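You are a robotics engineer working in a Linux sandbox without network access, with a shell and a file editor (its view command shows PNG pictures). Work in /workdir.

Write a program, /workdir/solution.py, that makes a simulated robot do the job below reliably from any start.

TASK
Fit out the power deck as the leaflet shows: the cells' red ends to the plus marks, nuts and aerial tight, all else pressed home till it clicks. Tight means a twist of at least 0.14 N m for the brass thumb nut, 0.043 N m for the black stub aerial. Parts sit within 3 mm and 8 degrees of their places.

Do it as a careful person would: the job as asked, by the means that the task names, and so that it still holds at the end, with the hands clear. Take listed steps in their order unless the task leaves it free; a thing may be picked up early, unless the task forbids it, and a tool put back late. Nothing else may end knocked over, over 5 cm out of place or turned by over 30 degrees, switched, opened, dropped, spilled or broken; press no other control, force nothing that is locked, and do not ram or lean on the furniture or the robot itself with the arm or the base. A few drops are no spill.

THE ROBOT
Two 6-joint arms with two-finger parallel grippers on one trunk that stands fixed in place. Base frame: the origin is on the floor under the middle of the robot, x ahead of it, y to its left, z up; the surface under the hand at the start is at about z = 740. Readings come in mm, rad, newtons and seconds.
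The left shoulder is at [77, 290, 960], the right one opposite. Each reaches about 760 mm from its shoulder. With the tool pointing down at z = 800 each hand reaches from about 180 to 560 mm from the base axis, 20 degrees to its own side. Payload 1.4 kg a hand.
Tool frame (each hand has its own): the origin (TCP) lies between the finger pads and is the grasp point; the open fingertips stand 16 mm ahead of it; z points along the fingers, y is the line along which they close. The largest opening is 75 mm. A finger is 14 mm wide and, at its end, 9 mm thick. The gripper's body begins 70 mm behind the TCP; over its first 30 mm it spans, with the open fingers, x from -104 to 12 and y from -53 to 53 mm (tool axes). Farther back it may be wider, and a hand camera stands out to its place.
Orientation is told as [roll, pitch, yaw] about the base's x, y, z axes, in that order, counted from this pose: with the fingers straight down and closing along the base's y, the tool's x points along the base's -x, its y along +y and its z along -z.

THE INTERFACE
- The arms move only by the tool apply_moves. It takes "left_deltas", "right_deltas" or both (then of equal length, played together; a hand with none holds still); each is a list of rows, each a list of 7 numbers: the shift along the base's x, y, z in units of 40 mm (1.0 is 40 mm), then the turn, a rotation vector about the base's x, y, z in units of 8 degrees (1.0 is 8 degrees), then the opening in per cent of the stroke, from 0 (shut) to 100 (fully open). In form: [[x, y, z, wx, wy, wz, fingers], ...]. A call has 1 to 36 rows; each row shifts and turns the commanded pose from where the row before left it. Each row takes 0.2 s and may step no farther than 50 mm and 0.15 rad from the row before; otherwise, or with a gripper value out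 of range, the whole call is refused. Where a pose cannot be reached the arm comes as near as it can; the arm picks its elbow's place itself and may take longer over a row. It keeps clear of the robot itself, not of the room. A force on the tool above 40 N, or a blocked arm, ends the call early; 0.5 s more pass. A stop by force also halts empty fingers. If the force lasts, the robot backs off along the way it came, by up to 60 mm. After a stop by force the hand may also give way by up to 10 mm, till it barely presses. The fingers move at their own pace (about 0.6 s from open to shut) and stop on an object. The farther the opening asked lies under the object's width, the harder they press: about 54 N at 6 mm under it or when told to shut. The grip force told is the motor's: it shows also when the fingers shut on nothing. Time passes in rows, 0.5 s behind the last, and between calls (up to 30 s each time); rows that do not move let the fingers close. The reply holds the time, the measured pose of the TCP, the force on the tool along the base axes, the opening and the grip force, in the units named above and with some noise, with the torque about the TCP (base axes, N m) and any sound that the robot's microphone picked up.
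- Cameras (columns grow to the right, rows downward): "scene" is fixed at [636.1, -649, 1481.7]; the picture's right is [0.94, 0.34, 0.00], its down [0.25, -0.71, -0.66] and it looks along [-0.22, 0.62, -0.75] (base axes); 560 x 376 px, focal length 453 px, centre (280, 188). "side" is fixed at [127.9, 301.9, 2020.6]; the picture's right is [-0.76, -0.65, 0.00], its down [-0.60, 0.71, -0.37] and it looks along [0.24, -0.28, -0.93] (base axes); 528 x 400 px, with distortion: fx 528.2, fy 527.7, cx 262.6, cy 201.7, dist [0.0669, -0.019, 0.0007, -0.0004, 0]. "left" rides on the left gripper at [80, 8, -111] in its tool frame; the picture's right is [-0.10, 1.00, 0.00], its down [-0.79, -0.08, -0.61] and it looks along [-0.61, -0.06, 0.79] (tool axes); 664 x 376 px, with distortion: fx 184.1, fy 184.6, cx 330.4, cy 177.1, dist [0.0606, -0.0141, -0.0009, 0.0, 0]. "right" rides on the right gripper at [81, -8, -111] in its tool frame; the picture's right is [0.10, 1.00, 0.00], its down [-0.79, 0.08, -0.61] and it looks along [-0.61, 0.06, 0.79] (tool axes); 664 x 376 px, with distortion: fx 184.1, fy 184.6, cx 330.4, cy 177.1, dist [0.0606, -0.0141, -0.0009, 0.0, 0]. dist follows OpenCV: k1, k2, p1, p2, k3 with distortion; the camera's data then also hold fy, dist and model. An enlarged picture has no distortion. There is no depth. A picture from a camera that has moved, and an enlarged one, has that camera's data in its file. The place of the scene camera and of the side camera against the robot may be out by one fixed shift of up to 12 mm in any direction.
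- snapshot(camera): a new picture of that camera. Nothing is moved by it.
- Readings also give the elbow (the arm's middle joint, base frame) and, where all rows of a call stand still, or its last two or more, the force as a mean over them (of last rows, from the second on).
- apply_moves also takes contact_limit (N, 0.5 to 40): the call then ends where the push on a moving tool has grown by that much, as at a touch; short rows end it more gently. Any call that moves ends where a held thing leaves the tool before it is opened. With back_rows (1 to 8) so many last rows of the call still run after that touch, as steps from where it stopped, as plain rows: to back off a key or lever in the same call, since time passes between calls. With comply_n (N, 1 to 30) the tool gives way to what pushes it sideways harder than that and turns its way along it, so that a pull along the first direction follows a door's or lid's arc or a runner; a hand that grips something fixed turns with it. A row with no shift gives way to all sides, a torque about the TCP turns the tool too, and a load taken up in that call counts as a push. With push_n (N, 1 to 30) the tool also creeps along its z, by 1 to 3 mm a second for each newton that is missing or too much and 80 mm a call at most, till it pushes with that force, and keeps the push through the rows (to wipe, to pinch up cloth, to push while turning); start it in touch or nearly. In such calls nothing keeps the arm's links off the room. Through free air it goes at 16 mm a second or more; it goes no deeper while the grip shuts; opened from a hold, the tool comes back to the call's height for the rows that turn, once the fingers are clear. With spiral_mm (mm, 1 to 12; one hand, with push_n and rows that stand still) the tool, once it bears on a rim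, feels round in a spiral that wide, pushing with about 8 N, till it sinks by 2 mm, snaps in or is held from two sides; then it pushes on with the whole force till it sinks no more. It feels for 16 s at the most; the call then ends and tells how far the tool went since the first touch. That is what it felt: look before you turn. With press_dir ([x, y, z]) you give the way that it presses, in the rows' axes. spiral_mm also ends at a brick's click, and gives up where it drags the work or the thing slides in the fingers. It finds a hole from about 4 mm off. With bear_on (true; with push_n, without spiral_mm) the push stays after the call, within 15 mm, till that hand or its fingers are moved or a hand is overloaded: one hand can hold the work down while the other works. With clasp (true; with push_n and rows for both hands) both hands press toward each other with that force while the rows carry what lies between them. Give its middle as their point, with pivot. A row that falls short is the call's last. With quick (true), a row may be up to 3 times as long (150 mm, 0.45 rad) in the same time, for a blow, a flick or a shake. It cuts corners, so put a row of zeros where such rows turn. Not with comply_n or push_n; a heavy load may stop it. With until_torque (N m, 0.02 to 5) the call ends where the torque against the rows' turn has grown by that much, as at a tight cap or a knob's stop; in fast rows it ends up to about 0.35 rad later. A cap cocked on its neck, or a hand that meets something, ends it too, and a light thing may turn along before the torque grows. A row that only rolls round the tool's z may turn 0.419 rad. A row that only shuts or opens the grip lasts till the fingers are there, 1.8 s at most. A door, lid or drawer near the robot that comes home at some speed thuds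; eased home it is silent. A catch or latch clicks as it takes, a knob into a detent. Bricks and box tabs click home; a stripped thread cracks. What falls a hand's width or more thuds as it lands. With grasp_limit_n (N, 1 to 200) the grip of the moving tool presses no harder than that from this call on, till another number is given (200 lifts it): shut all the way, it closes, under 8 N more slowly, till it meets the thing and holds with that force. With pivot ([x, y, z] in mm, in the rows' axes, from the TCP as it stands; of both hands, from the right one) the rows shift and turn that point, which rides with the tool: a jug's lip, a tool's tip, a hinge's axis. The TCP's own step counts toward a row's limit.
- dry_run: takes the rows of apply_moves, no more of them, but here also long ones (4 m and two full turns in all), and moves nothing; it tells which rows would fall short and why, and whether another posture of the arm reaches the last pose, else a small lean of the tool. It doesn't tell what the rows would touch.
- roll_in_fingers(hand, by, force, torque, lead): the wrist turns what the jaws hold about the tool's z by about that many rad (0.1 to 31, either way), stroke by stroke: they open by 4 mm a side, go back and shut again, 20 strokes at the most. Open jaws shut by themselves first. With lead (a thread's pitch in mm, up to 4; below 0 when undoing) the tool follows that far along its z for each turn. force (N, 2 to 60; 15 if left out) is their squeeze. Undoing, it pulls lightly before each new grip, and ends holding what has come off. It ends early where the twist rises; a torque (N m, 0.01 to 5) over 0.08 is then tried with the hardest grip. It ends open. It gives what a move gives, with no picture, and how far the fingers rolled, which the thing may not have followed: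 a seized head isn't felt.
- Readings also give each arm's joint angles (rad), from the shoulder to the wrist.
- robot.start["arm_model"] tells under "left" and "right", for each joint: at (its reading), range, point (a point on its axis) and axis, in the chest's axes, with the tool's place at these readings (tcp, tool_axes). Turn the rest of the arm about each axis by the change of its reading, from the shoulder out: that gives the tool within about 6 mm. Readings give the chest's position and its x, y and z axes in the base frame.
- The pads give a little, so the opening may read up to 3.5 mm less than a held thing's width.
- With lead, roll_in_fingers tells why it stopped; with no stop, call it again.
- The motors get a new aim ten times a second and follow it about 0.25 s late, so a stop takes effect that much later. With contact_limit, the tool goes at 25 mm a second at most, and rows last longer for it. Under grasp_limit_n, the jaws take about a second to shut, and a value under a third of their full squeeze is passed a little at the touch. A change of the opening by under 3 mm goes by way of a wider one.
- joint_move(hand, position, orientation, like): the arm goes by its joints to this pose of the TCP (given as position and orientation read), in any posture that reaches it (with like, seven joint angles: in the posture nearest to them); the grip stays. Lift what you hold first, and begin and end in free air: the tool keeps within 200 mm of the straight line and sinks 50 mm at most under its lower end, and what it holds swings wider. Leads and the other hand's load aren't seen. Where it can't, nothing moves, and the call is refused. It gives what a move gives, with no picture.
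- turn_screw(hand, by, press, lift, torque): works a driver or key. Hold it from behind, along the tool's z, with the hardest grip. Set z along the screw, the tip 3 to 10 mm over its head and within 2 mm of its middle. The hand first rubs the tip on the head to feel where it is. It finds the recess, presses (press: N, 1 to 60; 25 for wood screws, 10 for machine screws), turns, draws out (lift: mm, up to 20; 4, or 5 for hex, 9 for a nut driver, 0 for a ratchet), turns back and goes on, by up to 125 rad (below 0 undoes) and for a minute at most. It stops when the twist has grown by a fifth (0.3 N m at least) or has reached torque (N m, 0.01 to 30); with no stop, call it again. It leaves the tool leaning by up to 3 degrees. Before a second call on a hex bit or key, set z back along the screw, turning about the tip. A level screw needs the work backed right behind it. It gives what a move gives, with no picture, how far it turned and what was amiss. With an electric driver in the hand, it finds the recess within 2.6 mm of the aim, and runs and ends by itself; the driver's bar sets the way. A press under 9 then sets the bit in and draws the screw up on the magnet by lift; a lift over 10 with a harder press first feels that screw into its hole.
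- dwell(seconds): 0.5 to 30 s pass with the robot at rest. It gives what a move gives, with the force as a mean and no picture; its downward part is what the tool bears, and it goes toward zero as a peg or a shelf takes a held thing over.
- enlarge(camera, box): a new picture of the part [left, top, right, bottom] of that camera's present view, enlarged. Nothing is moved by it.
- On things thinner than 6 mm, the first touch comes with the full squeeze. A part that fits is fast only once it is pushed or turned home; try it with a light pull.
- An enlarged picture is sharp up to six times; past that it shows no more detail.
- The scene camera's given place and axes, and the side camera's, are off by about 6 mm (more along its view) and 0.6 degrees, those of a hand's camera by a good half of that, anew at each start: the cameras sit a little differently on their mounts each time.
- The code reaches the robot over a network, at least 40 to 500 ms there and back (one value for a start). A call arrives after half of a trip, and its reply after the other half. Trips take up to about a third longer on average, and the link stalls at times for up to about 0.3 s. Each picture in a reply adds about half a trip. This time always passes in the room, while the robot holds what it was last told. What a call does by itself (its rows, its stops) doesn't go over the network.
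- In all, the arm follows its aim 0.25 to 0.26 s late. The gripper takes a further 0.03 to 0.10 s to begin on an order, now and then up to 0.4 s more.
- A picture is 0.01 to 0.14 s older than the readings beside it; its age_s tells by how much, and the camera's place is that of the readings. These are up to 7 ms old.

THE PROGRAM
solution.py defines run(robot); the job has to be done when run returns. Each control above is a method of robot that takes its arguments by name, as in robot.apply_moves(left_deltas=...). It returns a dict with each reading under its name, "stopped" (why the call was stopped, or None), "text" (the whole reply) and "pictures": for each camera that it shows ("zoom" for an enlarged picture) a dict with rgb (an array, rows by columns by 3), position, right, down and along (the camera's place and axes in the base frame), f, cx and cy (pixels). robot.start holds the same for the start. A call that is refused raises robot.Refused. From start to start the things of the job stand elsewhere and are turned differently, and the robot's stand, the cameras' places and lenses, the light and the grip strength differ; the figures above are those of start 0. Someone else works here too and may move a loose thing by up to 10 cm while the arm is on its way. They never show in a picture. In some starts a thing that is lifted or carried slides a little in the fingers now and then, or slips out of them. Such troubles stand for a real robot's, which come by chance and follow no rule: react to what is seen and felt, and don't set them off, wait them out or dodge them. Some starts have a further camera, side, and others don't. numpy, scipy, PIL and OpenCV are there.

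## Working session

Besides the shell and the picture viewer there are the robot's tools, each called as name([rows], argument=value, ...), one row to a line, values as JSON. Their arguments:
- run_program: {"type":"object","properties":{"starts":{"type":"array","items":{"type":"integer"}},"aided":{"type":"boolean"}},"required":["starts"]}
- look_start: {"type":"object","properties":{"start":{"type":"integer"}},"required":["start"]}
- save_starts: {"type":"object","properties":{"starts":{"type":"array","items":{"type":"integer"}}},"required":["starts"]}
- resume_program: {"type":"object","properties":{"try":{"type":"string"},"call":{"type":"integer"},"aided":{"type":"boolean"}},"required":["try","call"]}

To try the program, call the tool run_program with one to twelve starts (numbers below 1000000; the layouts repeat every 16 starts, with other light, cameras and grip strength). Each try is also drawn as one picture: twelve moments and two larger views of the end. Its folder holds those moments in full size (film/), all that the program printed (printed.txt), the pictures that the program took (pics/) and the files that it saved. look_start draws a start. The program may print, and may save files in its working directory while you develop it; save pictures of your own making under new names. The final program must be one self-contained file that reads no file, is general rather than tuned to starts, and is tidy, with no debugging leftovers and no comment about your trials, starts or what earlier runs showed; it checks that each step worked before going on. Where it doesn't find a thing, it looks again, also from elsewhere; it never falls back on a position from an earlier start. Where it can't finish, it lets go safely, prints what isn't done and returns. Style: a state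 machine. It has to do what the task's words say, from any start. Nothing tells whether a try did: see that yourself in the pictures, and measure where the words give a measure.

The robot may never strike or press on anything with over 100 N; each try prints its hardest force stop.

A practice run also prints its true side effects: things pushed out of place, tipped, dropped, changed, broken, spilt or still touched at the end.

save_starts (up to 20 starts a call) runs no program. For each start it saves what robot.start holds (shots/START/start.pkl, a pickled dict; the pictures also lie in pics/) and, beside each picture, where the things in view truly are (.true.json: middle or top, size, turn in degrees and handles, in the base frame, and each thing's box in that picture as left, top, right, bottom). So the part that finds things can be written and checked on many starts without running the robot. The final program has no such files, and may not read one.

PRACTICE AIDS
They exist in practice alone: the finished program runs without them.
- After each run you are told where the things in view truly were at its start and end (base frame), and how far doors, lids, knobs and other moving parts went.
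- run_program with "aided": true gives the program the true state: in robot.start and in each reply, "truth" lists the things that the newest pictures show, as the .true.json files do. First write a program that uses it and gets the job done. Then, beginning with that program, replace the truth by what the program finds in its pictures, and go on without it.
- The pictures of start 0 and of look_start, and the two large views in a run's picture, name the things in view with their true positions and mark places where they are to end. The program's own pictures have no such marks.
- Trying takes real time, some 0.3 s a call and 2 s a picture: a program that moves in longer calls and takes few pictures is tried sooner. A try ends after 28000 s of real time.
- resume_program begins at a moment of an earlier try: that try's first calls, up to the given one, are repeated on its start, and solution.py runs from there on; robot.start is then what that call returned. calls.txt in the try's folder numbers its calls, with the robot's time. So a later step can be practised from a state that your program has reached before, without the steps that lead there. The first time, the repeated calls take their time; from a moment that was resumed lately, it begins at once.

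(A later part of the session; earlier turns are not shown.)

```bash
cd /workdir && cat src/j_plan.py; cat /tmp/q.py
```

```text
# ---------------------------------------------------------------------------
# Planning: which hand takes a part, and how; and where it is put down on the way, if it must be
# ---------------------------------------------------------------------------

RELEASE_PLAY = 2.5
STANDOFF = pose([0, 0, -34])
SLANTS = np.radians([(3.75 * k, lean) for k in range(-48, 48) for lean in ((0,) if k % 2 else (0, -8, 8, -15, 15))
                     if k % 2 == 0 or 8 < abs(k) < 16])


class Grasp:
    """The tool's pose in a part's frame as the fingers close, and once the part has settled between them.

    A `rough` one will hold the part, but there is no telling just how.
    """

    def __init__(self, tool, held, width, opening, tilt, cost, rough=False):
        self.tool, self.held, self.width, self.opening = tool, held, width, opening
        self.tilt, self.cost, self.rough = tilt, cost, rough

    def fits(self, gap, strictly):
        """Whether the fingers, shut to this gap, can have hold of the part as meant. Their pads give a little."""
        if self.rough:
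            return 3 < gap < self.opening - 3
        is_square = np.allclose(self.tool, self.held)
        return (-2.7 if strictly else -4.5) < gap - self.width < (0.2 if strictly and is_square else 2.5)


def place_pads(kind, pinch, turn, opening, up):
    """Where the tool, turned so, best lies on a pinch, and the cost of that."""
    axis, middle, size = pinch
    grid = np.insert(np.mgrid[-3:4, -3:4].reshape(2, -1).T / 7, axis, 0, axis=1) * size
    half = np.eye(3)[axis] * size / 2 * (kind is not CELL)
    faces = np.array([grid + half, grid - half]) @ turn
    xs, zs = np.arange(-9, 9.1, 1.5), np.arange(2, 20, 0.5)
    offsets = np.stack(np.meshgrid(xs, 0, zs, indexing='ij'), -1).reshape(-1, 3)
    covered = (np.abs(faces[..., 0] + xs[:, None, None, None]) < 7) & (faces[..., 2] + zs[:, None, None] < 16)
    covered = covered.reshape(-1, *faces.shape[:2])
    face = size.prod() / size[axis]
    share = np.minimum(1, covered.mean(2).min(1) * face / min(face, 120))
    off_middle = np.linalg.norm(covered.sum(1) @ grid[:, :2] / np.maximum(covered.sum((1, 2)), 1)[:, None], axis=1)
    places = middle - offsets @ turn.T
    tips = np.vstack([solid.rings.reshape(-1, 3) for solid in gripper(opening).solids[:4]]) @ turn.T
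    spare = places @ up + (tips @ up).min() - kind.lowest(pose(turn=np.array([up] * 3)))
    if turn[2, 2] < 0:
        spare = np.minimum(spare, places[:, 2] + tips[:16, 2].min() - kind.floor)
    costs = 3 * (1 - share) ** 2 + 0.03 * off_middle ** 2 + 0.15 * np.maximum(0, 2.5 - spare) + 0.002 * (offsets[:, 0] ** 2 + 16 - offsets[:, 2])
    costs[(spare < 0.7) | (share < 0.15)] = np.inf
    return places[costs.argmin()], costs.min()


@functools.lru_cache(None)
def grasps(kind, up):
    """The ways to grip a part whose own axes have `up` pointing away from the table."""
    up, found = unit(up), []
    for rank, pinch in enumerate(kind.pinches):
        axis, middle, size = pinch
        for sign, (tilt, lean) in itertools.product((1, -1), SLANTS):
            closing = sign * np.eye(3)[axis]
            square = rot(closing * tilt) @ np.c_[np.cross(closing, [0, 0, -1]), closing, [0, 0, -1]]
            turn = square @ rot_x(lean)
            if turn[:, 2] @ up > -0.5 or abs(turn[:, 1] @ up) > 0.4 or (lean and not kind.fold):
                continue
            for play, penalty in ((5.5, 0), (3, 0.5)):
                opening = round(size[axis] * math.cos(lean) + size[2] * abs(math.sin(lean)) + 2 * play)
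                place, cost = place_pads(kind, pinch, turn, opening, up)
                tool = pose(place, turn)
                if cost < math.inf and gripper(opening).distance(apply(inv(tool), kind.shape.cloud[::2])).min() > 0.2:
                    held = pose(middle + square @ turn.T @ (place - middle), square)
                    cost += penalty + 0.2 * rank + (lean / ((14 if kind is CELL else 8) * DEG)) ** 2
                    found.append(Grasp(tool, held, size[axis], opening, abs(tilt), cost))
    return sorted(found, key=lambda grasp: grasp.cost)


def grasps_at(kind, where):
    """Every (grasp, pose of the part) for a part that lies so; a round part may be thought of as turned."""
    poses = [where @ symmetry for symmetry in kind.symmetries[:12]] if not kind.fold else [where]
    return [(grasp, other) for other in poses for grasp in grasps(kind, tuple(np.round(other[2, :3] * 25).astype(int)))]


def rough_grasps_at(kind, where):
    """The same for grips that only serve to shift the part: at any heading, and anywhere along it."""
    points, found = apply(where, kind.shape.cloud), []
    foot, top = points[:, 2].min(), points[:, 2].max()
    offsets = [offset for offset in range(-36, 37, 12) if abs(offset) < kind.radius - 10]
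    for yaw, tilt, offset in itertools.product(np.radians(range(0, 360, 15)), np.radians([0, 15, -15, 30, -30, 45]), offsets):
        turn = rot_z(yaw) @ rot_y(-tilt) @ TOOL_DOWN
        tool = pose(apply(where, kind.middle) + rot_z(yaw) @ [offset, 0, 0] - 13 * turn[:, 2], turn)
        tool[2, 3] += foot + max(1.2, 0.2 * (top - foot)) - apply(tool, gripper(20).corners)[:, 2].min()
        x, y, z = apply(inv(tool), points).T
        y, wider = (y[(np.abs(x) < half) & (z < 16)] for half in (7, 12))
        if len(y) < 8 or not 5 < np.ptp(y) < 60 or np.ptp(wider) > np.ptp(y) + 8:
            continue
        tool, skew = inv(where) @ tool @ pose([0, (y.min() + y.max()) / 2, 0]), math.acos(min(1, np.abs(turn[:, 1] @ where[:3, :3]).max()))
        for play, penalty in ((5.5, 0), (3, 0.5)):
            opening = round(np.ptp(y) + 2 * play)
            if gripper(opening).distance(apply(inv(tool), kind.shape.cloud[::2])).min() > 0.2:
                cost = 1.5 + penalty + (tilt / (40 * DEG)) ** 2 + (skew / (35 * DEG)) ** 2 + (offset / 30) ** 2
                found.append((Grasp(tool, tool, np.ptp(y), opening, abs(tilt), cost, rough=True), where))
    return found


def table_cost(tool, opening, table=TABLE_Z):
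    """How awkward a pose of the tool is on account of the table alone."""
    corners = gripper(opening).corners
    heights = apply(tool, corners)[:, 2] - table
    body = heights[corners[:, 2] < -20].min()
    return 2 * max(0, 1 - body / 15) ** 2 if body > 3 and heights.min() > -3 else math.inf


@functools.lru_cache(4096)
def releasing(kind, posture, grasp):
    """The cost and the pose of letting a part go so that it ends in a posture. It may lean, if it will fall that way."""
    rest = min((posture.rest @ symmetry for symmetry in kind.symmetries), key=lambda rest: (rest @ grasp.held)[2, 2])
    axis = unit(np.cross((rest @ grasp.held)[:3, 2], DOWN) + 1e-9)
    points = (kind.shape.corners - kind.centre_of_mass) @ rest[:3, :3].T
    depth = -points[:, 2].min()
    tipping = math.atan2((points[points[:, 2] < 0.7 - depth] @ np.cross(DOWN, axis)).max(), depth)
    options = []
    for lean in np.linspace(0, max(0, tipping - 12 * DEG), 4):
        where = pose(turn=rot(axis * lean)) @ rest
        where[2, 3] -= kind.lowest(where)
        drop = max(0, 0.5 - apply(where @ grasp.held, gripper(round(grasp.width)).corners)[:, 2].min())
        where[2, 3] += drop
        tool = where @ grasp.held
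        cost = (lean / (30 * DEG)) ** 2 + (drop / 2.5) ** 2 + 3 * (1 + tool[2, 2]) + table_cost(tool, grasp.opening, 0)
        options.append((cost if drop < 7 else math.inf, where))
    return min(options, key=lambda option: option[0])


def hinge(tool):
    """The point of a fuse about which it turns between the pads, for this pose of the tool in its frame."""
    face = np.array([(x, 0, z) for x in np.linspace(-2.5, 2.5, 6) for z in np.linspace(7.9, 19.4, 12)])
    x, _, z = apply(inv(tool), face).T
    return np.average(face, axis=0, weights=((np.abs(x) < 7) & (z < 16)) + 1e-3) + [0, 0, 1]


def slant_of(tool):
    """By how much the fingers lean across a fuse: positive where they point to its +x."""
    return math.atan2(tool[0, 2], -tool[2, 2])


def pivoted(tool, by):
    """The tool's pose in a fuse's frame once that has turned so far toward the fingers' line."""
    return turned_about(hinge(tool), rot_y(by * np.sign(slant_of(tool)))) @ tool


class Stroke:
    """A push of a fuse's blades against a wall. It leans by `lean` as they touch, and swings about their tips."""

    def __init__(self, wall, lean, tool):
        self.wall, self.lean = wall, lean
        self.angle = min(abs(slant_of(tool)), lean)
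        facing = wall @ pose(turn=rot_z(0 if slant_of(tool) > 0 else math.pi))
        self.tools = [facing @ pose(turn=rot_y((lean - by) * np.sign(slant_of(tool)))) @ pivoted(tool, by)
                      for by in np.linspace(0, self.angle, 7)]
        self.after = pivoted(tool, self.angle)


class Move:
    """One hand takes a part, thought of as lying at `start`, and brings it to `goal`: a seat or a place on the table.

    A fuse may need a `stroke` on the way. On the table, the part is to end in the posture with the number `rank`.
    """

    def __init__(self, cost, hand=None, grasp=None, start=None, goal=None, seat=None, stroke=None, rank=None):
        self.cost, self.hand, self.grasp, self.start = cost, hand, grasp, start
        self.goal, self.seat, self.stroke, self.rank = goal, seat, stroke, rank


class Planner:
    """Weighs the ways to bring a thing to one of some seats.

    `mishaps` are (hand, tool pose) that did not work out, and `puts` the ranks of the postures that the part has been
    put down in so far. The fingers keep `least_room` mm from what is known.
    """

    STAGING = 3.0

    def __init__(self, bench, hands, thing, seats, mishaps, puts, least_room):
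        self.bench, self.hands, self.thing, self.kind, self.seats = bench, hands, thing, thing.kind, seats
        self.mishaps, self.puts, self.least_room = mishaps, puts, least_room
        self.obstacles, self.known_costs = bench.obstacles(without=thing), {}

    def cost(self, hand, tool, opening, shut=None):
        """How awkward it is to have the tool at this pose, and to close it to `shut` there."""
        key = hand, opening, np.round(tool * 50).astype(int).tobytes()
        if key not in self.known_costs:
            self.known_costs[key] = math.inf
            cost = table_cost(tool, opening)
            margin = min(hand.model.margin(tool), 0.3) if cost < math.inf else -1
            if margin > 0.04 and hand.model.margin(shifted(tool, [0, 0, 35])) > 0.02:
                known, unknown = self.obstacles.clearance(gripper(opening), tool, 12)
                if shut and known < 6:
                    known = min(known, self.obstacles.clearance(gripper(round(shut)), tool, 12)[0])
                if known > self.least_room:
                    cost += 2 * max(0, 1 - margin / 0.25) ** 2 + 3 * max(0, 1 - known / 4) ** 2 + 3 * (1 - unknown / 12) ** 2
                    cost += sum(2.5 * math.exp(-apart(tool, other) / 40) for whose, other in self.mishaps if whose is hand)
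                    self.known_costs[key] = cost
        return self.known_costs[key]

    def stroke(self, hand, tool):
        """The cost of standing up a fuse that is held so, and the best stroke to begin with."""
        best = math.inf, None
        for lean in np.radians([25, 15, 35, 45]):
            model = Stroke(np.eye(4), lean, tool)
            extra = 1 + (lean / (55 * DEG)) ** 2 + 1.5 * (slant_of(model.after) / (14 * DEG)) ** 2
            for wall in WALLS:
                cost, wall = extra + 0.3 * (wall[2, 3] + 3), self.bench.deck @ wall
                for tool_there in model.tools[::3]:
                    cost += 0.5 * self.cost(hand, wall @ tool_there, 18) if cost < best[0] else 0
                if cost < best[0] and hand.model.margin(shifted(wall @ model.tools[-1], -12 * wall[:3, 0])) > 0.02:
                    best = cost, Stroke(wall, lean, tool)
        return best

    def entering(self, hand, held, width):
        """The best move that seats a part held so."""
        tilt, opening, best = math.acos(np.clip(-held[2, 2], -1, 1)), round(width + 2 * RELEASE_PLAY), Move(math.inf)
        if tilt < (25 if self.kind in FUSES else 60 if self.kind.fold else 7) * DEG:
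            for seat, symmetry in itertools.product(self.seats, self.kind.symmetries):
                goal = self.bench.goal(seat) @ symmetry
                cost = (tilt / (25 * DEG)) ** 2 + self.cost(hand, goal @ held, opening) + self.strain(hand, goal @ held, seat)
                if cost < best.cost:
                    best = Move(cost, goal=goal, seat=seat)
        return best

    def seating(self, hand, grasp):
        """The best move that seats a part held so, with a stroke on the way if that is better."""
        best = self.entering(hand, grasp.held, grasp.width)
        if self.kind in FUSES and 8 * DEG < grasp.tilt < 95 * DEG:
            upright = self.entering(hand, pivoted(grasp.held, abs(slant_of(grasp.held))), grasp.width)
            if upright.cost + 1 < best.cost:
                cost, upright.stroke = self.stroke(hand, grasp.held)
                upright.cost += cost
                best = min(best, upright, key=lambda move: move.cost)
        return best

    def strain(self, hand, tool, seat):
        """A part that is screwed on wants the wrist near the middle of its range, and room to turn it."""
        if not self.kind.thread:
            return 0.0
        if min(hand.model.margin(shifted(tool, by)) for by in (0, self.bench.beside(seat) + [0, 0, 30])) < 0.02:
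            return math.inf
        cramped = sum(hand.model.margin(tool @ pose(turn=rot_z(roll))) < 0.1 for roll in (-1.5, -0.8, 0.8, 1.5))
        return 0.3 * hand.model.joints(tool, np.zeros(6))[5] ** 2 + 0.6 * cramped

    def picks(self, ways=grasps_at):
        """Every way to take up the part, cheapest first. The camera should have the part in sight on the way."""
        moves = [Move(grasp.cost + self.cost(hand, start @ grasp.tool, grasp.opening, grasp.width), hand, grasp, start)
                 for grasp, start in ways(self.kind, self.thing.pose) for hand in self.hands]
        moves = [move for move in moves if move.cost < math.inf]
        corners = apply(self.thing.pose, self.kind.shape.corners)
        for move in moves:
            eye = (move.start @ move.grasp.tool @ STANDOFF @ move.hand.model.mount)[:3, 3]
            move.cost += 4 * self.bench.hidden_share(self.thing, eye) ** 2 + 8 * move.hand.model.beam_hides(corners, eye).mean()
        return sorted(moves, key=lambda move: move.cost)

    def direct(self, picks):
        """The best move that takes the part straight to a seat."""
        best = Move(math.inf)
        for pick in picks:
            if pick.cost >= best.cost:
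                break
            end = self.seating(pick.hand, pick.grasp)
            if pick.cost + end.cost < best.cost:
                best = Move(pick.cost + end.cost, pick.hand, pick.grasp, pick.start, end.goal, end.seat, end.stroke)
        return best

    def free_spots(self):
        """Poses on the mat, spread round the deck, where there is room to put the part down; and how cramped each is."""
        bench = self.bench
        mat = ndimage.binary_closing(bench.mat, iterations=4)
        taken = (bench.ceiling > 0) | (~mat & (mat.sum() > 1500))
        cells = np.round(apply(inv(bench.deck), self.obstacles.known)[:, :2] / bench.STEP).astype(int) + bench.MIDDLE
        taken[tuple(np.clip(cells, 0, np.array(taken.shape) - 1).T)] = True
        room = ndimage.distance_transform_edt(~ndimage.binary_closing(ndimage.binary_opening(taken, np.ones((2, 2))))) * bench.STEP
        room -= norm(np.ptp(apply(self.thing.pose, self.kind.shape.corners), axis=0)[:2]) / 2
        worth = np.minimum(room, 40) - 0.08 * np.linalg.norm(bench.places - bench.deck[:3, 3], axis=2)
        worth[(room < 6) | (bench.places[..., 0] < 230)] = -np.inf
        spots = []
        while len(spots) < 14 and worth.max() > -np.inf:
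            best = np.unravel_index(worth.argmax(), worth.shape)
            spots.append((bench.places[best], max(0, 1 - room[best] / 25)))
            worth[np.linalg.norm(bench.places - bench.places[best], axis=2) < 55] = -np.inf
        return [(pose(spot, rot_z(k * math.pi / 6)), cramped) for spot, cramped in spots for k in range(12)]

    def putting(self, pick, goal):
        """How awkward it is to let go of the part at this pose."""
        return self.cost(pick.hand, goal @ pick.grasp.held, round(pick.grasp.width + 2 * RELEASE_PLAY) + 2)

    def finishing(self):
        """The least cost of seating the part once it lies in its proper posture."""
        best = math.inf
        for (grasp, _), hand in itertools.product(grasps_at(self.kind, self.kind.at_rest.rest), self.hands):
            if grasp.cost < best:
                best = min(best, grasp.cost + self.seating(hand, grasp).cost)
        return best

    def onward(self, hand, grasp, posture):
        """The cost from a grip on a part that lay so: of seating it or, roughly, of turning it further first."""
        kind = self.kind
        turns = [self.STAGING + releasing(kind, other, grasp)[0] + 3.5 + self.finishing + 7 * kind.turns_left(other)
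                 for other in kind.postures if kind.turns_left(other) < kind.turns_left(posture) - 0.2]
        return min([self.seating(hand, grasp).cost, *turns])

    def staged(self, picks, rank, best):
        """The first move of the best plan that puts the part down in a posture and grips it anew, if that beats `best`."""
        posture, firsts = self.kind.postures[rank], {}
        base = self.STAGING + len(self.puts) + 2.5 * self.puts.count(rank)
        for pick in (pick for pick in picks if base + pick.cost < best.cost):
            firsts.setdefault((pick.hand, np.round(pick.grasp.held[:3, :3], 2).tobytes()), pick)
        firsts = [(base + pick.cost + cost, pick, where) for pick in firsts.values()
                  for cost, where in [releasing(self.kind, posture, pick.grasp)]]
        firsts = sorted((first for first in firsts if first[0] < best.cost), key=lambda first: first[0])[:60]
        onward = functools.cache(lambda hand, grasp: grasp.cost + self.onward(hand, grasp, posture))
        seconds = [(onward(hand, grasp), hand, grasp, start)
                   for grasp, start in grasps_at(self.kind, posture.rest) if firsts and grasp.cost < 3.5 for hand in self.hands]
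        seconds = sorted((second for second in seconds if second[0] < math.inf), key=lambda second: second[0])[:60]
        for place, cramped in self.free_spots if seconds else ():
            then = math.inf
            for cost, hand, grasp, start in seconds:
                if cost >= then or firsts[0][0] + cramped + cost >= best.cost:
                    break
                then = min(then, cost + self.cost(hand, place @ start @ grasp.tool, grasp.opening))
            for cost, pick, where in firsts:
                if cost + cramped + then >= best.cost:
                    break
                cost += cramped + then + self.putting(pick, place @ where)
                if cost < best.cost:
                    best = Move(cost, pick.hand, pick.grasp, pick.start, place @ where, rank=rank)
        return best

    def by_table(self, picks, best):
        """The same for any posture that is no worse than the present one."""
        kind = self.kind
        for rank in np.argsort([kind.turns_left(posture) for posture in kind.postures]):
            if kind.turns_left(kind.postures[rank]) < kind.turns_left(self.thing.posture) + 0.2:
                best = self.staged(picks, rank, best)
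        return best

    def fetching(self):
        """The first move of the best plan for a part that lies loose. If all are awkward, rough grips count too."""
        picks = self.picks()
        best = self.by_table(picks, self.direct(picks))
        return self.by_table(self.picks(rough_grasps_at), best) if best.cost > 7 + len(self.puts) else best

    def carrying_on(self, pick):
        """The best move for a part that is in the hand already: to a seat, unless a new grip is much better."""
        best = self.direct([pick])
        best.cost -= self.STAGING
        return self.staged([pick], 0, best)

    def riddance(self, pick):
        """A move that only puts the part down somewhere free, as near to one of its postures as can be."""
        kind, best = self.kind, Move(math.inf)
        hanging = kind.posture(TOOL_DOWN @ pick.grasp.held[:3, :3].T)
        for rank, posture in enumerate([*kind.postures, hanging]):
            effort, where = releasing(kind, posture, pick.grasp)
            effort += 10 if posture is hanging else 3 * kind.turns_left(posture)
            for place, cramped in self.free_spots:
                cost = effort + cramped + (self.putting(pick, place @ where) if effort + cramped < best.cost else 0)
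                if cost < best.cost:
                    best = Move(cost, pick.hand, pick.grasp, pick.start, place @ where, rank=rank)
        return best
exec(open('/workdir/dev/st.py').read())
for run,call in (('026_start676',732),('026_start676',865),('026_start659',785),('026_start608',737)):
    job=job_at(run,call,'plan'); b=job.bench
    print({s.kind.name:untwist(w)[[0,1,2]].round(1).tolist() for s,w in b.fitted.items() if s.kind in (BOARD,*FUSES,RELAY)})
    pl=job.planner(job.thing,0.3); rows=[]
    for p in pl.picks():
        e=pl.seating(p.hand,p.grasp)
        if e.cost<math.inf:
            t=e.goal@p.grasp.held; op=round(p.grasp.width+5)
            rows.append((p.cost+e.cost,p.cost,p.grasp.cost,e.cost,p.hand.side,p.grasp.width,p.grasp.tilt/DEG,untwist(inv(p.grasp.tool))[:3],p.hand.model.margin(t),pl.obstacles.clearance(gripper(op),t,12)))
    for r in sorted(rows,key=lambda r:r[0])[:5]: print('  ',*[round(x,2) if isinstance(x,float) else x for x in r])
    print(' finishing',pl.finishing)
```

```bash
cd /workdir && cat src/g_find.py src/h_bench.py; cat dev/rh.py
```

```text
# ---------------------------------------------------------------------------
# Finding things
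# ---------------------------------------------------------------------------

SURE = 0.55
ON_TABLE = np.linalg.inv(spread(np.eye(4), [4, 4, 3], [2.5, 2.5, 8]))


class Thing:
    """Something on the bench: its pose, the covariance of that, and how well it matched when last seen.

    `runners_up` are other poses that matched nearly as well, in its own frame.
    """

    def __init__(self, kind, where, covariance=ON_TABLE, quality=1.0):
        self.kind, self.pose, self.covariance, self.quality = kind, where, covariance, quality
        self.examined, self.runners_up = False, []

    @property
    def middle(self):
        return apply(self.pose, self.kind.middle)

    def near(self, other, margin=0.0):
        return norm(other.middle - self.middle) < other.kind.radius + self.kind.radius + margin

    def is_twin(self, other):
        return other.kind is self.kind and norm(other.middle - self.middle) < 8 + 0.5 * self.kind.radius

    @property
    def posture(self):
        """That posture of its kind which the thing is nearest to."""
        return max(self.kind.postures, key=lambda posture: posture.rest[2, :3] @ self.pose[2, :3])

    def settled(self):
        """The thing set level, if it is all but level in one of its postures."""
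        up, rest = self.pose[2, :3], self.posture.rest[2, :3]
        if rest @ up < math.cos(6 * DEG) and self.kind is not CELL:
            return self
        turn = rot(np.cross(rest, up))
        turn = self.pose[:3, :3] @ (turn @ rot(np.cross(rest, turn.T @ up)))
        return Thing(self.kind, pose(self.middle - turn @ self.kind.middle, turn), self.covariance, self.quality)

    def lookalikes(self, overturned=False):
        """What the thing may be mistaken for: its runners-up, and itself turned by quarters or even overturned."""
        quarters = (1, 2, 3) if self.kind.fold == 1 or abs(self.pose[2, 2]) < 0.9 else (1,) * (self.kind.fold == 2)
        poses = [turned_about(self.middle, rot_z(k * math.pi / 2)) @ self.pose for k in quarters]
        if overturned:
            poses += [self.pose @ turned_about(self.kind.centre_of_mass, turn(math.pi)) for turn in (rot_x, rot_y, rot_z)]
        return [Thing(self.kind, where) for where in poses + [self.pose @ other for other in self.runners_up]]

    def blocker(self, camera, margin=0.5):
        return self.kind.shape, inv(camera) @ self.pose, margin


class Load(Thing):
    """A part between the fingers, with its pose in the tool's frame; `gauged` once a touch has shown its depth."""

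    def __init__(self, kind, where, width):
        super().__init__(kind, where)
        self.width, self.gauged, self.replans, self.picked_at = width, False, 0, self.middle

    @property
    def tilt(self):
        """The angle between the fingers and the way in which the part goes in."""
        return math.acos(np.clip(-self.pose[2, 2], -1, 1))

    def may_lie_at(self, where):
        return norm(apply(where, self.kind.middle) - self.picked_at) < 9 + 0.15 * self.kind.radius

    def update(self, seen, camera):
        """Take in a sighting. A gauged part keeps its depth, unless it has slid."""
        sight, change = unit(seen[:3, 3] - camera[:3, 3]), seen[:3, 3] - self.pose[:3, 3]
        self.gauged = self.gauged and norm(np.cross(sight, change)) < 1.5
        self.pose = shifted(seen, -sight * (change @ sight) * self.gauged)


class Match:
    """A thing fitted to a view near where it was thought to be; with `search`, anywhere that its covariance allows."""

    def __init__(self, view, thing, blockers=(), search=False):
        shape, picture, axes = thing.kind.shape, view.picture, np.kron(np.eye(2), view.camera[:3, :3])
        blockers = view.blockers + list(blockers)
        guess, covariance = inv(view.camera) @ thing.pose, axes.T @ thing.covariance @ axes
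        information = np.linalg.inv(covariance)
        fit = (locate(picture, shape, guess, covariance, blockers) if search else
               Fit(picture, shape, guess, guess, information, blockers, (8, 5, 3), 300))
        if thing.kind is CELL and view.is_reversed(view.camera @ fit.pose):
            guess = fit.pose @ pose(turn=rot_z(math.pi))
            fit = Fit(picture, shape, guess, guess, information, blockers, (8, 5, 3), 300)
        self.fit, self.thing = fit, Thing(thing.kind, view.camera @ fit.pose, thing.covariance, 0.0)
        self.agreement = self.likeness = self.credit = 0.0
        if fit.count < 30:
            return
        self.thing.covariance = axes @ np.linalg.inv(np.linalg.inv(fit.doubt(0.4, 0.5)) + information) @ axes.T
        surface, solids = shape.surface_from(inv(fit.pose)[:3, 3], 150)
        pixels, shown = picture.pixels(apply(fit.pose, surface)), view.at(view.free, apply(self.thing.pose, surface))
        rgb = picture.sample(pixels[None])[0]
        colours, matt = view.cues.likeness(shape.colours[solids], rgb), shown & (shape.colours[solids] != STEEL)
        # Steel mirrors its surroundings, so its colour tells little against the rest.
        colours[~matt] = np.maximum(colours[~matt], 0.8 * colours[matt].sum() / max(matt.sum(), 5))
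        self.agreement = fit.score ** 1.5 * min(1, 0.2 + colours[shown].sum() / max(shown.sum(), 1))
        self.inside, self.around = view.masks(shape, fit.pose)
        if len(self.around):
            foreign = matt & ~POSSIBLE[np.unique(shape.colours)[:, None], colour_bins(rgb)].any(0)
            solid = min(1.0, 1.35 - view.table.flat[self.inside].mean()) * np.clip(1.15 - 2.5 * foreign.mean(), 0.3, 1)
            self.likeness = self.agreement * picture.contains(pixels, 14).mean() * shown.mean() ** 0.5 * solid
            rim = picture.soft.reshape(-1, 3)[self.around]
            unlike = view.cues.likeness(np.setdiff1d(shape.colours, STEEL)[:, None], rim).max(0) < 0.5
            self.stands_out = (self.likeness - 0.1) * unlike * (self.likeness > 0.8)

    @property
    def merit(self):
        return self.agreement * max(1, self.fit.support)

    def rate(self, explained):
        """The quality of the match: a thing also has to end where its shape does."""
        if self.likeness:
            ends = np.maximum(explained.flat[self.around], self.stands_out).mean()
            self.thing.quality = max(self.credit, self.likeness * min(1.0, ends + 0.05) ** 2)
        return self.thing.quality


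class View:
    """A picture of the bench from a known place, with masks of what is free to see, of the bare table and of its mat."""

    def __init__(self, picture, camera, deck, blockers, hidden):
        self.picture, self.camera, self.blockers, self.free = picture, camera, blockers, ~hidden
        self.cues = Cues(picture, 2, 16, hidden)
        red, green, blue = np.moveaxis(cv2.medianBlur(picture.rgb.clip(0, 255).astype(np.uint8), 7).astype(np.float32), 2, 0)
        light = red + green + blue + 1
        warmth, plain = (red - blue) / light, np.abs(green / light - 0.33) < 0.04
        table_or_mat = patches(plain & (warmth > 0.08) & (warmth < 0.28), 7000) | (plain & (warmth < -0.13) & (warmth > -0.28))
        light /= np.median(light[table_or_mat]) if table_or_mat.mean() > 0.02 else 350
        pixels = np.mgrid[:picture.size[1], :picture.size[0]][::-1].transpose(1, 2, 0)
        in_front = apply(inv(deck), ground(picture, camera, pixels))[..., 1] < 220
        self.bare = patches((table_or_mat & (light > 0.45)) | (plain & (np.abs(warmth) < 0.13) & (light > 1.05) & in_front), 2500)
        self.table, self.explained = self.bare & table_or_mat, self.bare | hidden
        self.mat = self.table & self.free & (warmth < 0)

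    def at(self, mask, points, border=0):
        """A mask's values where these points show; false outside the picture."""
        pixels = np.round(self.picture.pixels(apply(inv(self.camera), points))).astype(int)
        x, y = np.moveaxis(np.clip(pixels, 0, self.picture.size - 1), -1, 0)
        return self.picture.contains(pixels, border) & mask[y, x]

    def is_reversed(self, cell):
        """Whether a cell at this pose is redder at its minus end, which shows however pale the light makes it."""
        facing = unit((apply(inv(cell), self.camera[:3, 3]) - CELL.middle) * [0, 1, 1])
        ends = apply(cell, CELL.middle + 9 * facing + np.outer([1, -1], range(22, 29))[..., None] * [1, 0, 0])
        rgb = self.picture.sample(self.picture.pixels(apply(inv(self.camera), ends)))
        plus, minus = ((rgb[..., 0] - rgb[..., 1]) / (rgb.sum(2) + 1) * self.at(self.free, ends)).mean(1)
        return minus > plus + 0.15

    def masks(self, shape, where):
        """The pixels of a shape and those of a narrow band round it, as flat indices."""
        inside = self.picture.covered([(shape, where, 0)]).astype(np.uint8)
        inner, outer = (cv2.dilate(inside, np.ones((2 * round(mm * self.picture.f / where[2, 3]) + 1,) * 2)) for mm in (2, 5))
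        return np.flatnonzero(inside), np.flatnonzero(outer > inner)

    def explain(self, thing):
        self.explained |= self.picture.covered([thing.blocker(self.camera, 2.5)])

    def candidates(self, postures):
        """Rough matches of (kind, posture) pairs wherever the picture shows something not yet explained."""
        picture, found = self.picture, []
        step = self.cues.shrink * (2 * self.cues.reach + 1)
        busy = cv2.blur((~self.explained).astype(np.float32), (step + 10, step + 10))
        for pixel in np.mgrid[step // 2:picture.size[0]:step, step // 3:picture.size[1]:step].reshape(2, -1).T:
            if busy[pixel[1], pixel[0]] < 0.01 or norm(ground(picture, self.camera, pixel) - self.camera[:3, 3]) > 800:
                continue
            for kind, posture in postures:
                score, where = posture.match(self.cues, self.camera, pixel)
                if score > 0.13:
                    found.append(Thing(kind, where, ON_TABLE, score))
        kept = []
        for thing in sorted(found, key=lambda thing: -thing.quality):
            rivals = [other for other in kept if norm(other.middle - thing.middle) < 0.8 * other.kind.radius]
            twins = [other.posture for other in rivals if other.kind is thing.kind]
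            lead = 3.5 if len(twins) < 3 or thing.posture is thing.kind.at_rest else 1.4
            if thing.posture not in twins and all(other.quality < lead * thing.quality for other in rivals):
                _, around = self.masks(thing.kind.shape, inv(self.camera) @ thing.pose)
                if len(around) and self.explained.flat[around].mean() > (0.1 if thing.quality > 0.35 else 0.45):
                    kept.append(thing)
        return kept

    def refined(self, candidate):
        """The match of a candidate; a middling one may have settled an edge or a quarter turn off, and is tried again."""
        match = Match(self, candidate)
        if match.likeness < 0.4 or match.rate(self.explained) > 0.8:
            return match
        others = [Match(self, other) for other in match.thing.lookalikes() if candidate.kind.radius < 25]
        return max(match, Match(self, candidate, search=True), *others, key=lambda match: match.rate(self.explained))

    def rival(self, thing, match, blockers):
        """The match of one of a thing's lookalikes, if it is clearly better than the thing's own. Bricks go by their edges."""
        is_brick = thing.kind in BRICKS
        rivals = [Match(self, other, blockers, search=True) for other in thing.lookalikes(is_brick) if is_brick or match.agreement < 0.75]
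        if rivals: log('  rivals', [(round(float(r.agreement), 2), round(r.fit.score, 2), round(r.fit.support)) for r in [match] + rivals])  # dev
        best = max(rivals, key=lambda rival: rival.merit, default=match)
        is_clear = best.fit.score > 0.85 if is_brick else best.agreement > max(0.5, match.agreement + 0.1)
        return best if is_clear and best.merit > 1.12 * match.merit else None

    def followed(self, thing):
        """The match of a thing that was seen well before. Glare may rob it of its colour, so its edges can vouch for it."""
        match = Match(self, Thing(thing.kind, thing.pose), search=True)
        if match.fit.score > 0.8 and match.fit.count > 100:
            match.credit = min(thing.quality, match.fit.score ** 2)
        return match

    def find(self, postures, known):
        """The things that the picture shows. Of near equals, the match that explains more edges gets the pixels."""
        matches, found = [self.refined(candidate) for candidate in self.candidates(postures)], []
        sure = [match.thing for match in matches if match.rate(self.explained) > SURE]
        matches += [self.followed(thing) for thing in known if not any(thing.is_twin(other) for other in sure)
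                    and self.at(self.free, apply(thing.pose, thing.kind.shape.corners)).mean() > 0.6]
        taken = np.zeros(self.free.size, bool)
        while matches:
            top = max(matches, key=lambda match: match.rate(self.explained)).thing
            if top.quality <= 0.3:
                break
            rivals = [match for match in matches if match.thing.quality > max(0.3, 0.6 * top.quality)
                      and norm(match.thing.middle - top.middle) < 0.6 * min(match.thing.kind.radius, top.kind.radius)]
            best = max(rivals, key=lambda match: match.thing.quality * max(1, match.fit.support))
            best.thing.runners_up = [inv(best.thing.pose) @ match.thing.pose for match in rivals
                                     if match is not best and match.thing.kind is best.thing.kind]
            found.append(best.thing)
            if best.thing.quality > 0.5:
                self.explain(best.thing)
            taken[best.inside] |= best.thing.kind is not STAND
            matches = [m for m in matches if m is not best and m.likeness and taken[m.inside].mean() < 0.4]
        return found


# ---------------------------------------------------------------------------
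# What is known of the bench
# ---------------------------------------------------------------------------

class Obstacles:
    """Points on the things that are known, and on top of whatever may stand where the table was not seen."""

    def __init__(self, known, unknown):
        self.known = known
        self.clouds = [np.ascontiguousarray(cloud[np.argsort(cloud[:, 2])].T) for cloud in (known, unknown)]

    def clearance(self, shape, where, within=16):
        """How far a shape keeps from the known and from the unknown."""
        corners, into, distances = apply(where, shape.corners), inv(where), []
        low, high = corners.min(0) - within, corners.max(0) + within
        for cloud in self.clouds:
            x, y, _ = cloud = cloud[:, np.searchsorted(cloud[2], low[2]):]
            near = cloud[:, (x > low[0]) & (x < high[0]) & (y > low[1]) & (y < high[1])].T
            distances.append(shape.distance(apply(into, near)).min(initial=within) if len(near) else within)
        return np.array(distances)


class Bench:
    """The deck with what is fitted to it, the loose things round it, and a map of how high all else may stand."""

    STEP, MIDDLE, DECK_SIZE = 5.0, np.array([124, 72]), np.array([272, 124])

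    def __init__(self, deck):
        self.deck, self.assembly, self.fitted = deck, DECK.shape, {}
        self.things, self.doubted, self.rests = [], [], []
        x, y = (np.indices((248, 196)) - self.MIDDLE[:, None, None]) * self.STEP
        self.places = apply(deck, np.stack([x, y, np.full_like(x, TABLE_Z - DECK_Z)], -1))
        self.ceiling = np.where(y > 200, 400.0, np.where(np.abs(x) > 330, 120.0, 70.0))
        self.seen = (np.abs(np.stack([x, y], -1)) < self.DECK_SIZE / 2).all(2)
        self.ceiling[self.seen] = 0
        self.mat = np.zeros_like(self.seen)

    def goal(self, seat):
        return self.deck @ self.fitted.get(seat.on, np.eye(4)) @ seat.pose

    def beside(self, seat):
        """The shift from a seat to a free spot as high."""
        return self.deck[:3, :3] @ seat.beside

    def set_fitted(self, seat, where):
        """Note the pose of the part in a seat, or None for an empty one."""
        self.fitted.pop(seat, None)
        if where is not None:
            self.fitted[seat] = inv(self.deck) @ where
        parts = [solid.placed(place) for other, place in self.fitted.items() for solid in other.kind.shape.solids]
        self.assembly = Shape(DECK.shape.solids + parts)

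    def loose_count(self, kind):
        return sum(seat.kind is kind and seat not in self.fitted for seat in SEATS) if kind in KINDS else 1

    def loose(self, kind):
        """The best sightings of a kind, as many as there can be."""
        return sorted((t for t in self.things if t.kind is kind), key=lambda t: -t.quality)[:self.loose_count(kind)]

    def obstacles(self, without=None):
        known = [apply(self.deck, self.assembly.cloud)]
        known += [apply(t.pose, t.kind.shape.cloud) for t in self.things + self.rests
                  if t is not without and (t.quality > 0.5 or not self.over_deck(t))]
        unknown = ndimage.binary_opening(self.ceiling > 0, np.ones((3, 3)))
        heights = np.minimum(self.ceiling, 2.5 * self.STEP * ndimage.distance_transform_edt(unknown))
        sparse = (np.indices(heights.shape) % 2 == 0).all(0)
        tops = (self.places + heights[..., None] * [0, 0, 1])[unknown & (sparse | (heights < 60))]
        return Obstacles(np.vstack(known), tops)

    def over_deck(self, thing):
        return (np.abs(apply(inv(self.deck), thing.middle)[:2]) < self.DECK_SIZE / 2).all()

    def screens(self, thing, eye):
        """The other things that lie close by a thing, or between it and an eye."""
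        sight = np.linspace(thing.middle, eye, 12)[:-2]
        return [other for other in self.things if other is not thing and other.quality > 0.5
                and np.linalg.norm(sight - other.middle, axis=1).min() < other.kind.radius + thing.kind.radius]

    def hidden_share(self, thing, eye):
        """How much of a thing the deck and other things hide from an eye."""
        points = apply(thing.pose, thing.kind.shape.cloud[::len(thing.kind.shape.cloud) // 12])
        screens = [(self.assembly, self.deck)] + [(other.kind.shape, other.pose) for other in self.screens(thing, eye)]
        return np.any([shape.hides(apply(inv(where), points), apply(inv(where), eye), -1) for shape, where in screens], 0).mean()

    def rest(self, thing, eye):
        """Slide a thing along the line of sight to where it rests: on the table, the cells' stand or the deck."""
        low = thing.kind.lowest(thing.pose) - TABLE_Z
        ray = (thing.middle - eye) / (thing.middle - eye)[2]
        thing.pose = shifted(thing.pose, ray * (10 * (thing.kind is BOARD and low > 5) - low))
        supports = [(self.assembly, self.deck)] + [(STAND_BASE, stand.pose) for stand in self.loose(STAND) if stand is not thing]
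        for _ in range(45 * (thing.kind is not STAND)):
            points = apply(thing.pose, thing.kind.shape.cloud[::3])
            if all(shape.distance(apply(inv(where), points)).min() > -1.2 for shape, where in supports):
                break
            thing.pose = shifted(thing.pose, ray)

    def view(self, hand, point, width, deck_hides=True):
        """A picture from a hand's camera, placed by the deck if enough of that shows."""
        picture, blockers = hand.look(point, width), hand.blockers()
        held = [hand.held.blocker(hand.model.mount, 3)] if hand.held else []
        hand.sight(picture, self.assembly, self.deck, blockers + held)
        hidden, deck = picture.covered(blockers), inv(hand.camera) @ self.deck
        if deck_hides:
            hidden |= picture.covered([(self.assembly, deck, 1.0)]) & ~strange(picture, self.assembly, deck)
            blockers += [(self.assembly, deck, -0.3)]
        return View(picture, hand.camera, self.deck, blockers, hidden)

    def measure_board(self, hand):
        """Measure where the board has come to lie, since it has some play on its studs."""
        board = Thing(BOARD, self.deck @ self.fitted[BOARD_SEAT])
        picture = hand.look(board.middle, 210)
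        nuts = [Thing(NUT, self.goal(seat)).blocker(hand.camera) for seat in self.fitted if seat.kind is NUT]
        blockers = hand.blockers() + nuts
        if hand.sight(picture, DECK.shape, self.deck, blockers + [board.blocker(hand.camera, 1.5)]):
            guess = inv(hand.camera) @ board.pose
            fit = Fit(picture, BOARD.shape, guess, guess, spread(guess, 1, [0.2, 0.2, 0.7]), blockers, (10, 6, 4, 3))
            where = at_height(hand.camera @ fit.pose, hand.camera, board.pose[2, 3])
            log('board', fit.score, fit.count, untwist(inv(self.goal(BOARD_SEAT)) @ hand.camera @ fit.pose) / [1, 1, 1, DEG, DEG, DEG], untwist(inv(self.goal(BOARD_SEAT)) @ where)[:2])  # dev
            if fit.score > 0.6 and apart(where, self.goal(BOARD_SEAT)) < 3:
                self.set_fitted(BOARD_SEAT, level(where, where[2, 3]))

    def raised(self, hand, point):
        """How much higher than it belongs a point of the deck shows."""
        picture, guess = hand.look(point, 110), inv(hand.camera) @ self.deck
        blockers = hand.blockers() + [hand.held.blocker(hand.model.mount, 3)]
        fit = locate(picture, self.assembly, guess, np.linalg.inv(spread(guess, [0.7, 0.7, 2], [2, 1.5, 0.3])), blockers)
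        return apply(hand.camera @ fit.pose @ inv(self.deck), point)[2] - point[2]

    def observe(self, hand, point, postures):
        """Look at the bench round a point, and bring the list of things and the map up to date."""
        view = self.view(hand, point, 430)
        for thing in self.loose(STAND):
            if thing.quality > SURE:
                view.explain(thing)
                postures = [(kind, posture) for kind, posture in postures if kind is not STAND]
        sought = {kind for kind, _ in postures}
        found = view.find(postures, [thing for kind in sought for thing in self.loose(kind) if thing.quality > SURE])
        vacant = view.bare | ~(view.free | view.picture.covered(hand.blockers()))
        for old in list(self.things):
            twins = [new for new in found if old.is_twin(new)]
            points = apply(old.pose, old.kind.shape.cloud[::8])
            in_full = view.at(view.free, points, 20).mean() > 0.9
            if twins and not in_full and twins[0].quality <= old.quality:
                found.remove(twins[0])
            elif twins or view.at(vacant, points).mean() > 0.6 or (in_full and old.kind in sought):
                self.things.remove(old)
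        for thing in found:
            thing.examined = norm(thing.middle - point) < 30
            doubts = sum(other.kind is thing.kind and other.near(thing, -other.kind.radius) for other in self.doubted)
            thing.quality *= 0.7 ** (doubts if thing.quality < 0.65 else doubts // 3)
        self.things += found
        for thing in sorted(found, key=lambda thing: thing.kind is not STAND):
            self.rest(thing, view.camera[:3, 3])
            if thing.kind is BOARD and thing.quality > SURE and thing.pose[2, 3] > TABLE_Z + 5:
                self.rests = [Thing(REST, level(thing.pose, TABLE_Z))]
        for thing in self.rests:
            view.explain(thing)
        clear = view.explained & view.free
        for height in (0, 10, 25, 50, 90, 150):
            self.ceiling = np.where(view.at(clear, self.places + [0, 0, height]), np.minimum(self.ceiling, height), self.ceiling)
        self.seen |= view.at(view.free, self.places, 30) | view.at(clear, self.places)
        self.mat |= view.at(view.mat, self.places)
        log('observe', hand.side, apply(inv(self.deck), point), [(t.kind.name, round(float(t.quality), 2)) for t in found])  # dev
# replay measure_held: rh.py run:call ... -> pics/m.png (predicted | after)
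exec(open('/workdir/dev/rp.py').read().split("if __name__")[0]); ims=[]
for a in sys.argv[1:]:
    run,call=a.split(':'); job,h,p=ready(run,int(call)); load=h.held; print('--',a,load.kind.name,untwist(load.pose))
    before=load.pose.copy(); job.measure_held(2,8*DOWN)
    for w in (before,load.pose): ims.append(overlay(p,[(load.kind.shape,inv(h.model.mount)@w),(fingertips(h.gap),inv(h.model.mount))],None,1)[:,130:-130])
cv2.imwrite('/workdir/pics/m.png',np.vstack([np.hstack((ims+[ims[0]*0]*3)[i:i+4]) for i in range(0,len(ims),4)])[:,:,::-1])
```

```bash
cd /workdir && cat dev/hb.py; cat dev/rp.py | head -40; cat dev/fake.py | grep -n "Match" -A12 | head -60
```

```text
# in-hand benchmark: hb.py out run... ; stores near / searched / askew matches for the first measurement of each state
exec(open('/workdir/dev/rp.py').read().split("if __name__")[0]); import re,time
VERBOSE=False; out=[]
_states=states; C={}
def states(run):
    if run not in C: C.clear(); C[run]=_states(run)
    return C[run]
for run in sys.argv[2:]:
    ns=sorted({int(m[1]) for l in open(f'/workdir/runs/{run}/dbg.txt') if (m:=re.match(r'(\d+) held',l))}); seen=set(); per={}
    for n in ns:
        s=[s for s in states(run) if s[0]<n][-1]
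        if s[0] in seen or s[1] in ('recover','pivot','feel') or 'fuse' in (s[2] or 'fuse') or s[2] in ('board','thumb nut','aerial'): continue
        seen.add(s[0]); per[s[2]]=per.get(s[2],0)+1
        if per[s[2]]>4: continue
        import io,contextlib
        try: job,h,p=ready(run,n)
        except Exception as e: continue
        load=h.held
        if not load: continue
        view=job.bench.view(h,None,0,deck_hides=False); tool,kind=h.tool,load.kind
        def at(shift,turn,search):
            lever=motion_at((tool@load.pose)[:3,3]-apply(tool,[0,0,10])); cov=np.linalg.inv(spread(tool,shift,turn))
            m=Match(view,Thing(kind,tool@load.pose,lever@cov@lever.T),search=search)
            return m.agreement,m.fit.score,m.fit.support,difference(load.pose,inv(tool)@m.thing.pose)/[1,1,1,DEG,DEG,DEG]
        t=0.03 if kind.radius<22 or not kind.fold else 6
        out.append((run,n,kind.name,at([2,.4,2],[1,t,1],False),at([2,.4,2],[1,t,1],True),at([2,1,2],[6,6,6],True)))
pickle.dump(out,open(sys.argv[1],'wb'))
# replay an observation: rp.py run:call ... -> pics/m.png
exec(open('/workdir/dev/st.py').read()); import os
def read_log(run,L={}):
    if run not in L:
        L[run]=[]
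        with open(f'/workdir/runs/{run}/log.pkl','rb') as f:
            while True:
                try: L[run].append(pickle.load(f))
                except EOFError: break
    return L[run]
def ready(run,call):
    s=[s for s in states(run) if s[0]<call][-1]; job=_load(None,s[3])[0]; L=read_log(run)
    for n,name,kw,r,dt in L[s[0]+1:call]:
        if name=='apply_moves':
            h=[h for h in job.hands if h.side+'_deltas' in kw][0]; h.note(r)
    h=[h for h in job.hands if h.side==L[call][2]['camera']][0]; p=picture_at(run,call,h.balance); h.look=lambda *a:p
    return job,h,p
if __name__=='__main__':
    ims=[]
    for a in sys.argv[1:]:
        run,call=a.split(':'); job,h,p=ready(run,int(call)); b=job.bench
        v=b.view(h,None,0); post=[(k,q) for k,q in job.postures if b.loose_count(k)]
        ms=[Match(v,t) for t in v.candidates(post)]
        for m in ms: m.rate(v.explained); print('  ',m.thing.kind.name,apply(inv(b.deck),m.thing.middle).round(),'score %.2f agree %.2f like %.2f q %.2f'%(m.fit.score,m.agreement,m.likeness,m.thing.quality),m.fit.count,'support %.0f'%m.fit.support)
        ims.append(overlay(p,[(m.thing.kind.shape,m.fit.pose) for m in ms if m.thing.quality>.3],None,1))
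        ims[-1][v.mat&(np.indices(v.mat.shape).sum(0)%8==0)]=255
    cv2.imwrite('/workdir/pics/m.png',np.vstack([np.hstack((ims+[ims[0]*0])[i:i+2]) for i in range(0,len(ims),2)])[:,:,::-1])
38:class Match:
39-    def __init__(s,view,thing,*a,**k):
40-        s.thing=Thing(thing.kind,thing.pose); s.agreement=s.score=s.support=.9; s.fit=s
41-        if JOB[0].move.stroke and JOB[0].move.hand.held : s.support=-apart(thing.pose,JOB[0].move.hand.tool@inv(JOB[0].move.stroke.after))
42-JOB=[None]
43-def world(n):
44-    r=Fake(n); job=JOB[0]=r.job=Job(r); x,y,a=DK[n]; b=job.bench=Bench(pose([x,y,749],rot_z(a*DEG))); L=apply(inv(b.deck),b.places)
45-    for h in job.hands: h.model.sightings=[(0,)]*(5 if n!=12 or h.side=='left' else 0)
46-    b.ceiling[(L[...,1]<280)&(L[...,1]>-140)&(L[...,0]>-310)&(L[...,0]<330)]=0; b.seen[:]=True; b.mat[(L[...,1]<230)&(L[...,1]>-100)&(L[...,0]>-230)&(L[...,0]<260)]=True
47-    for t in LAY[n]:
48-        if t['name'] in NAMES:
49-            K=NAMES[t['name']]; p=pose([*t['centre'][:2],TABLE_Z],rot_z(t['yaw']*DEG))@K.usual.rest
50-            if K is CELL: p[2,3]+=t['foot_top_z'][0]-740
```

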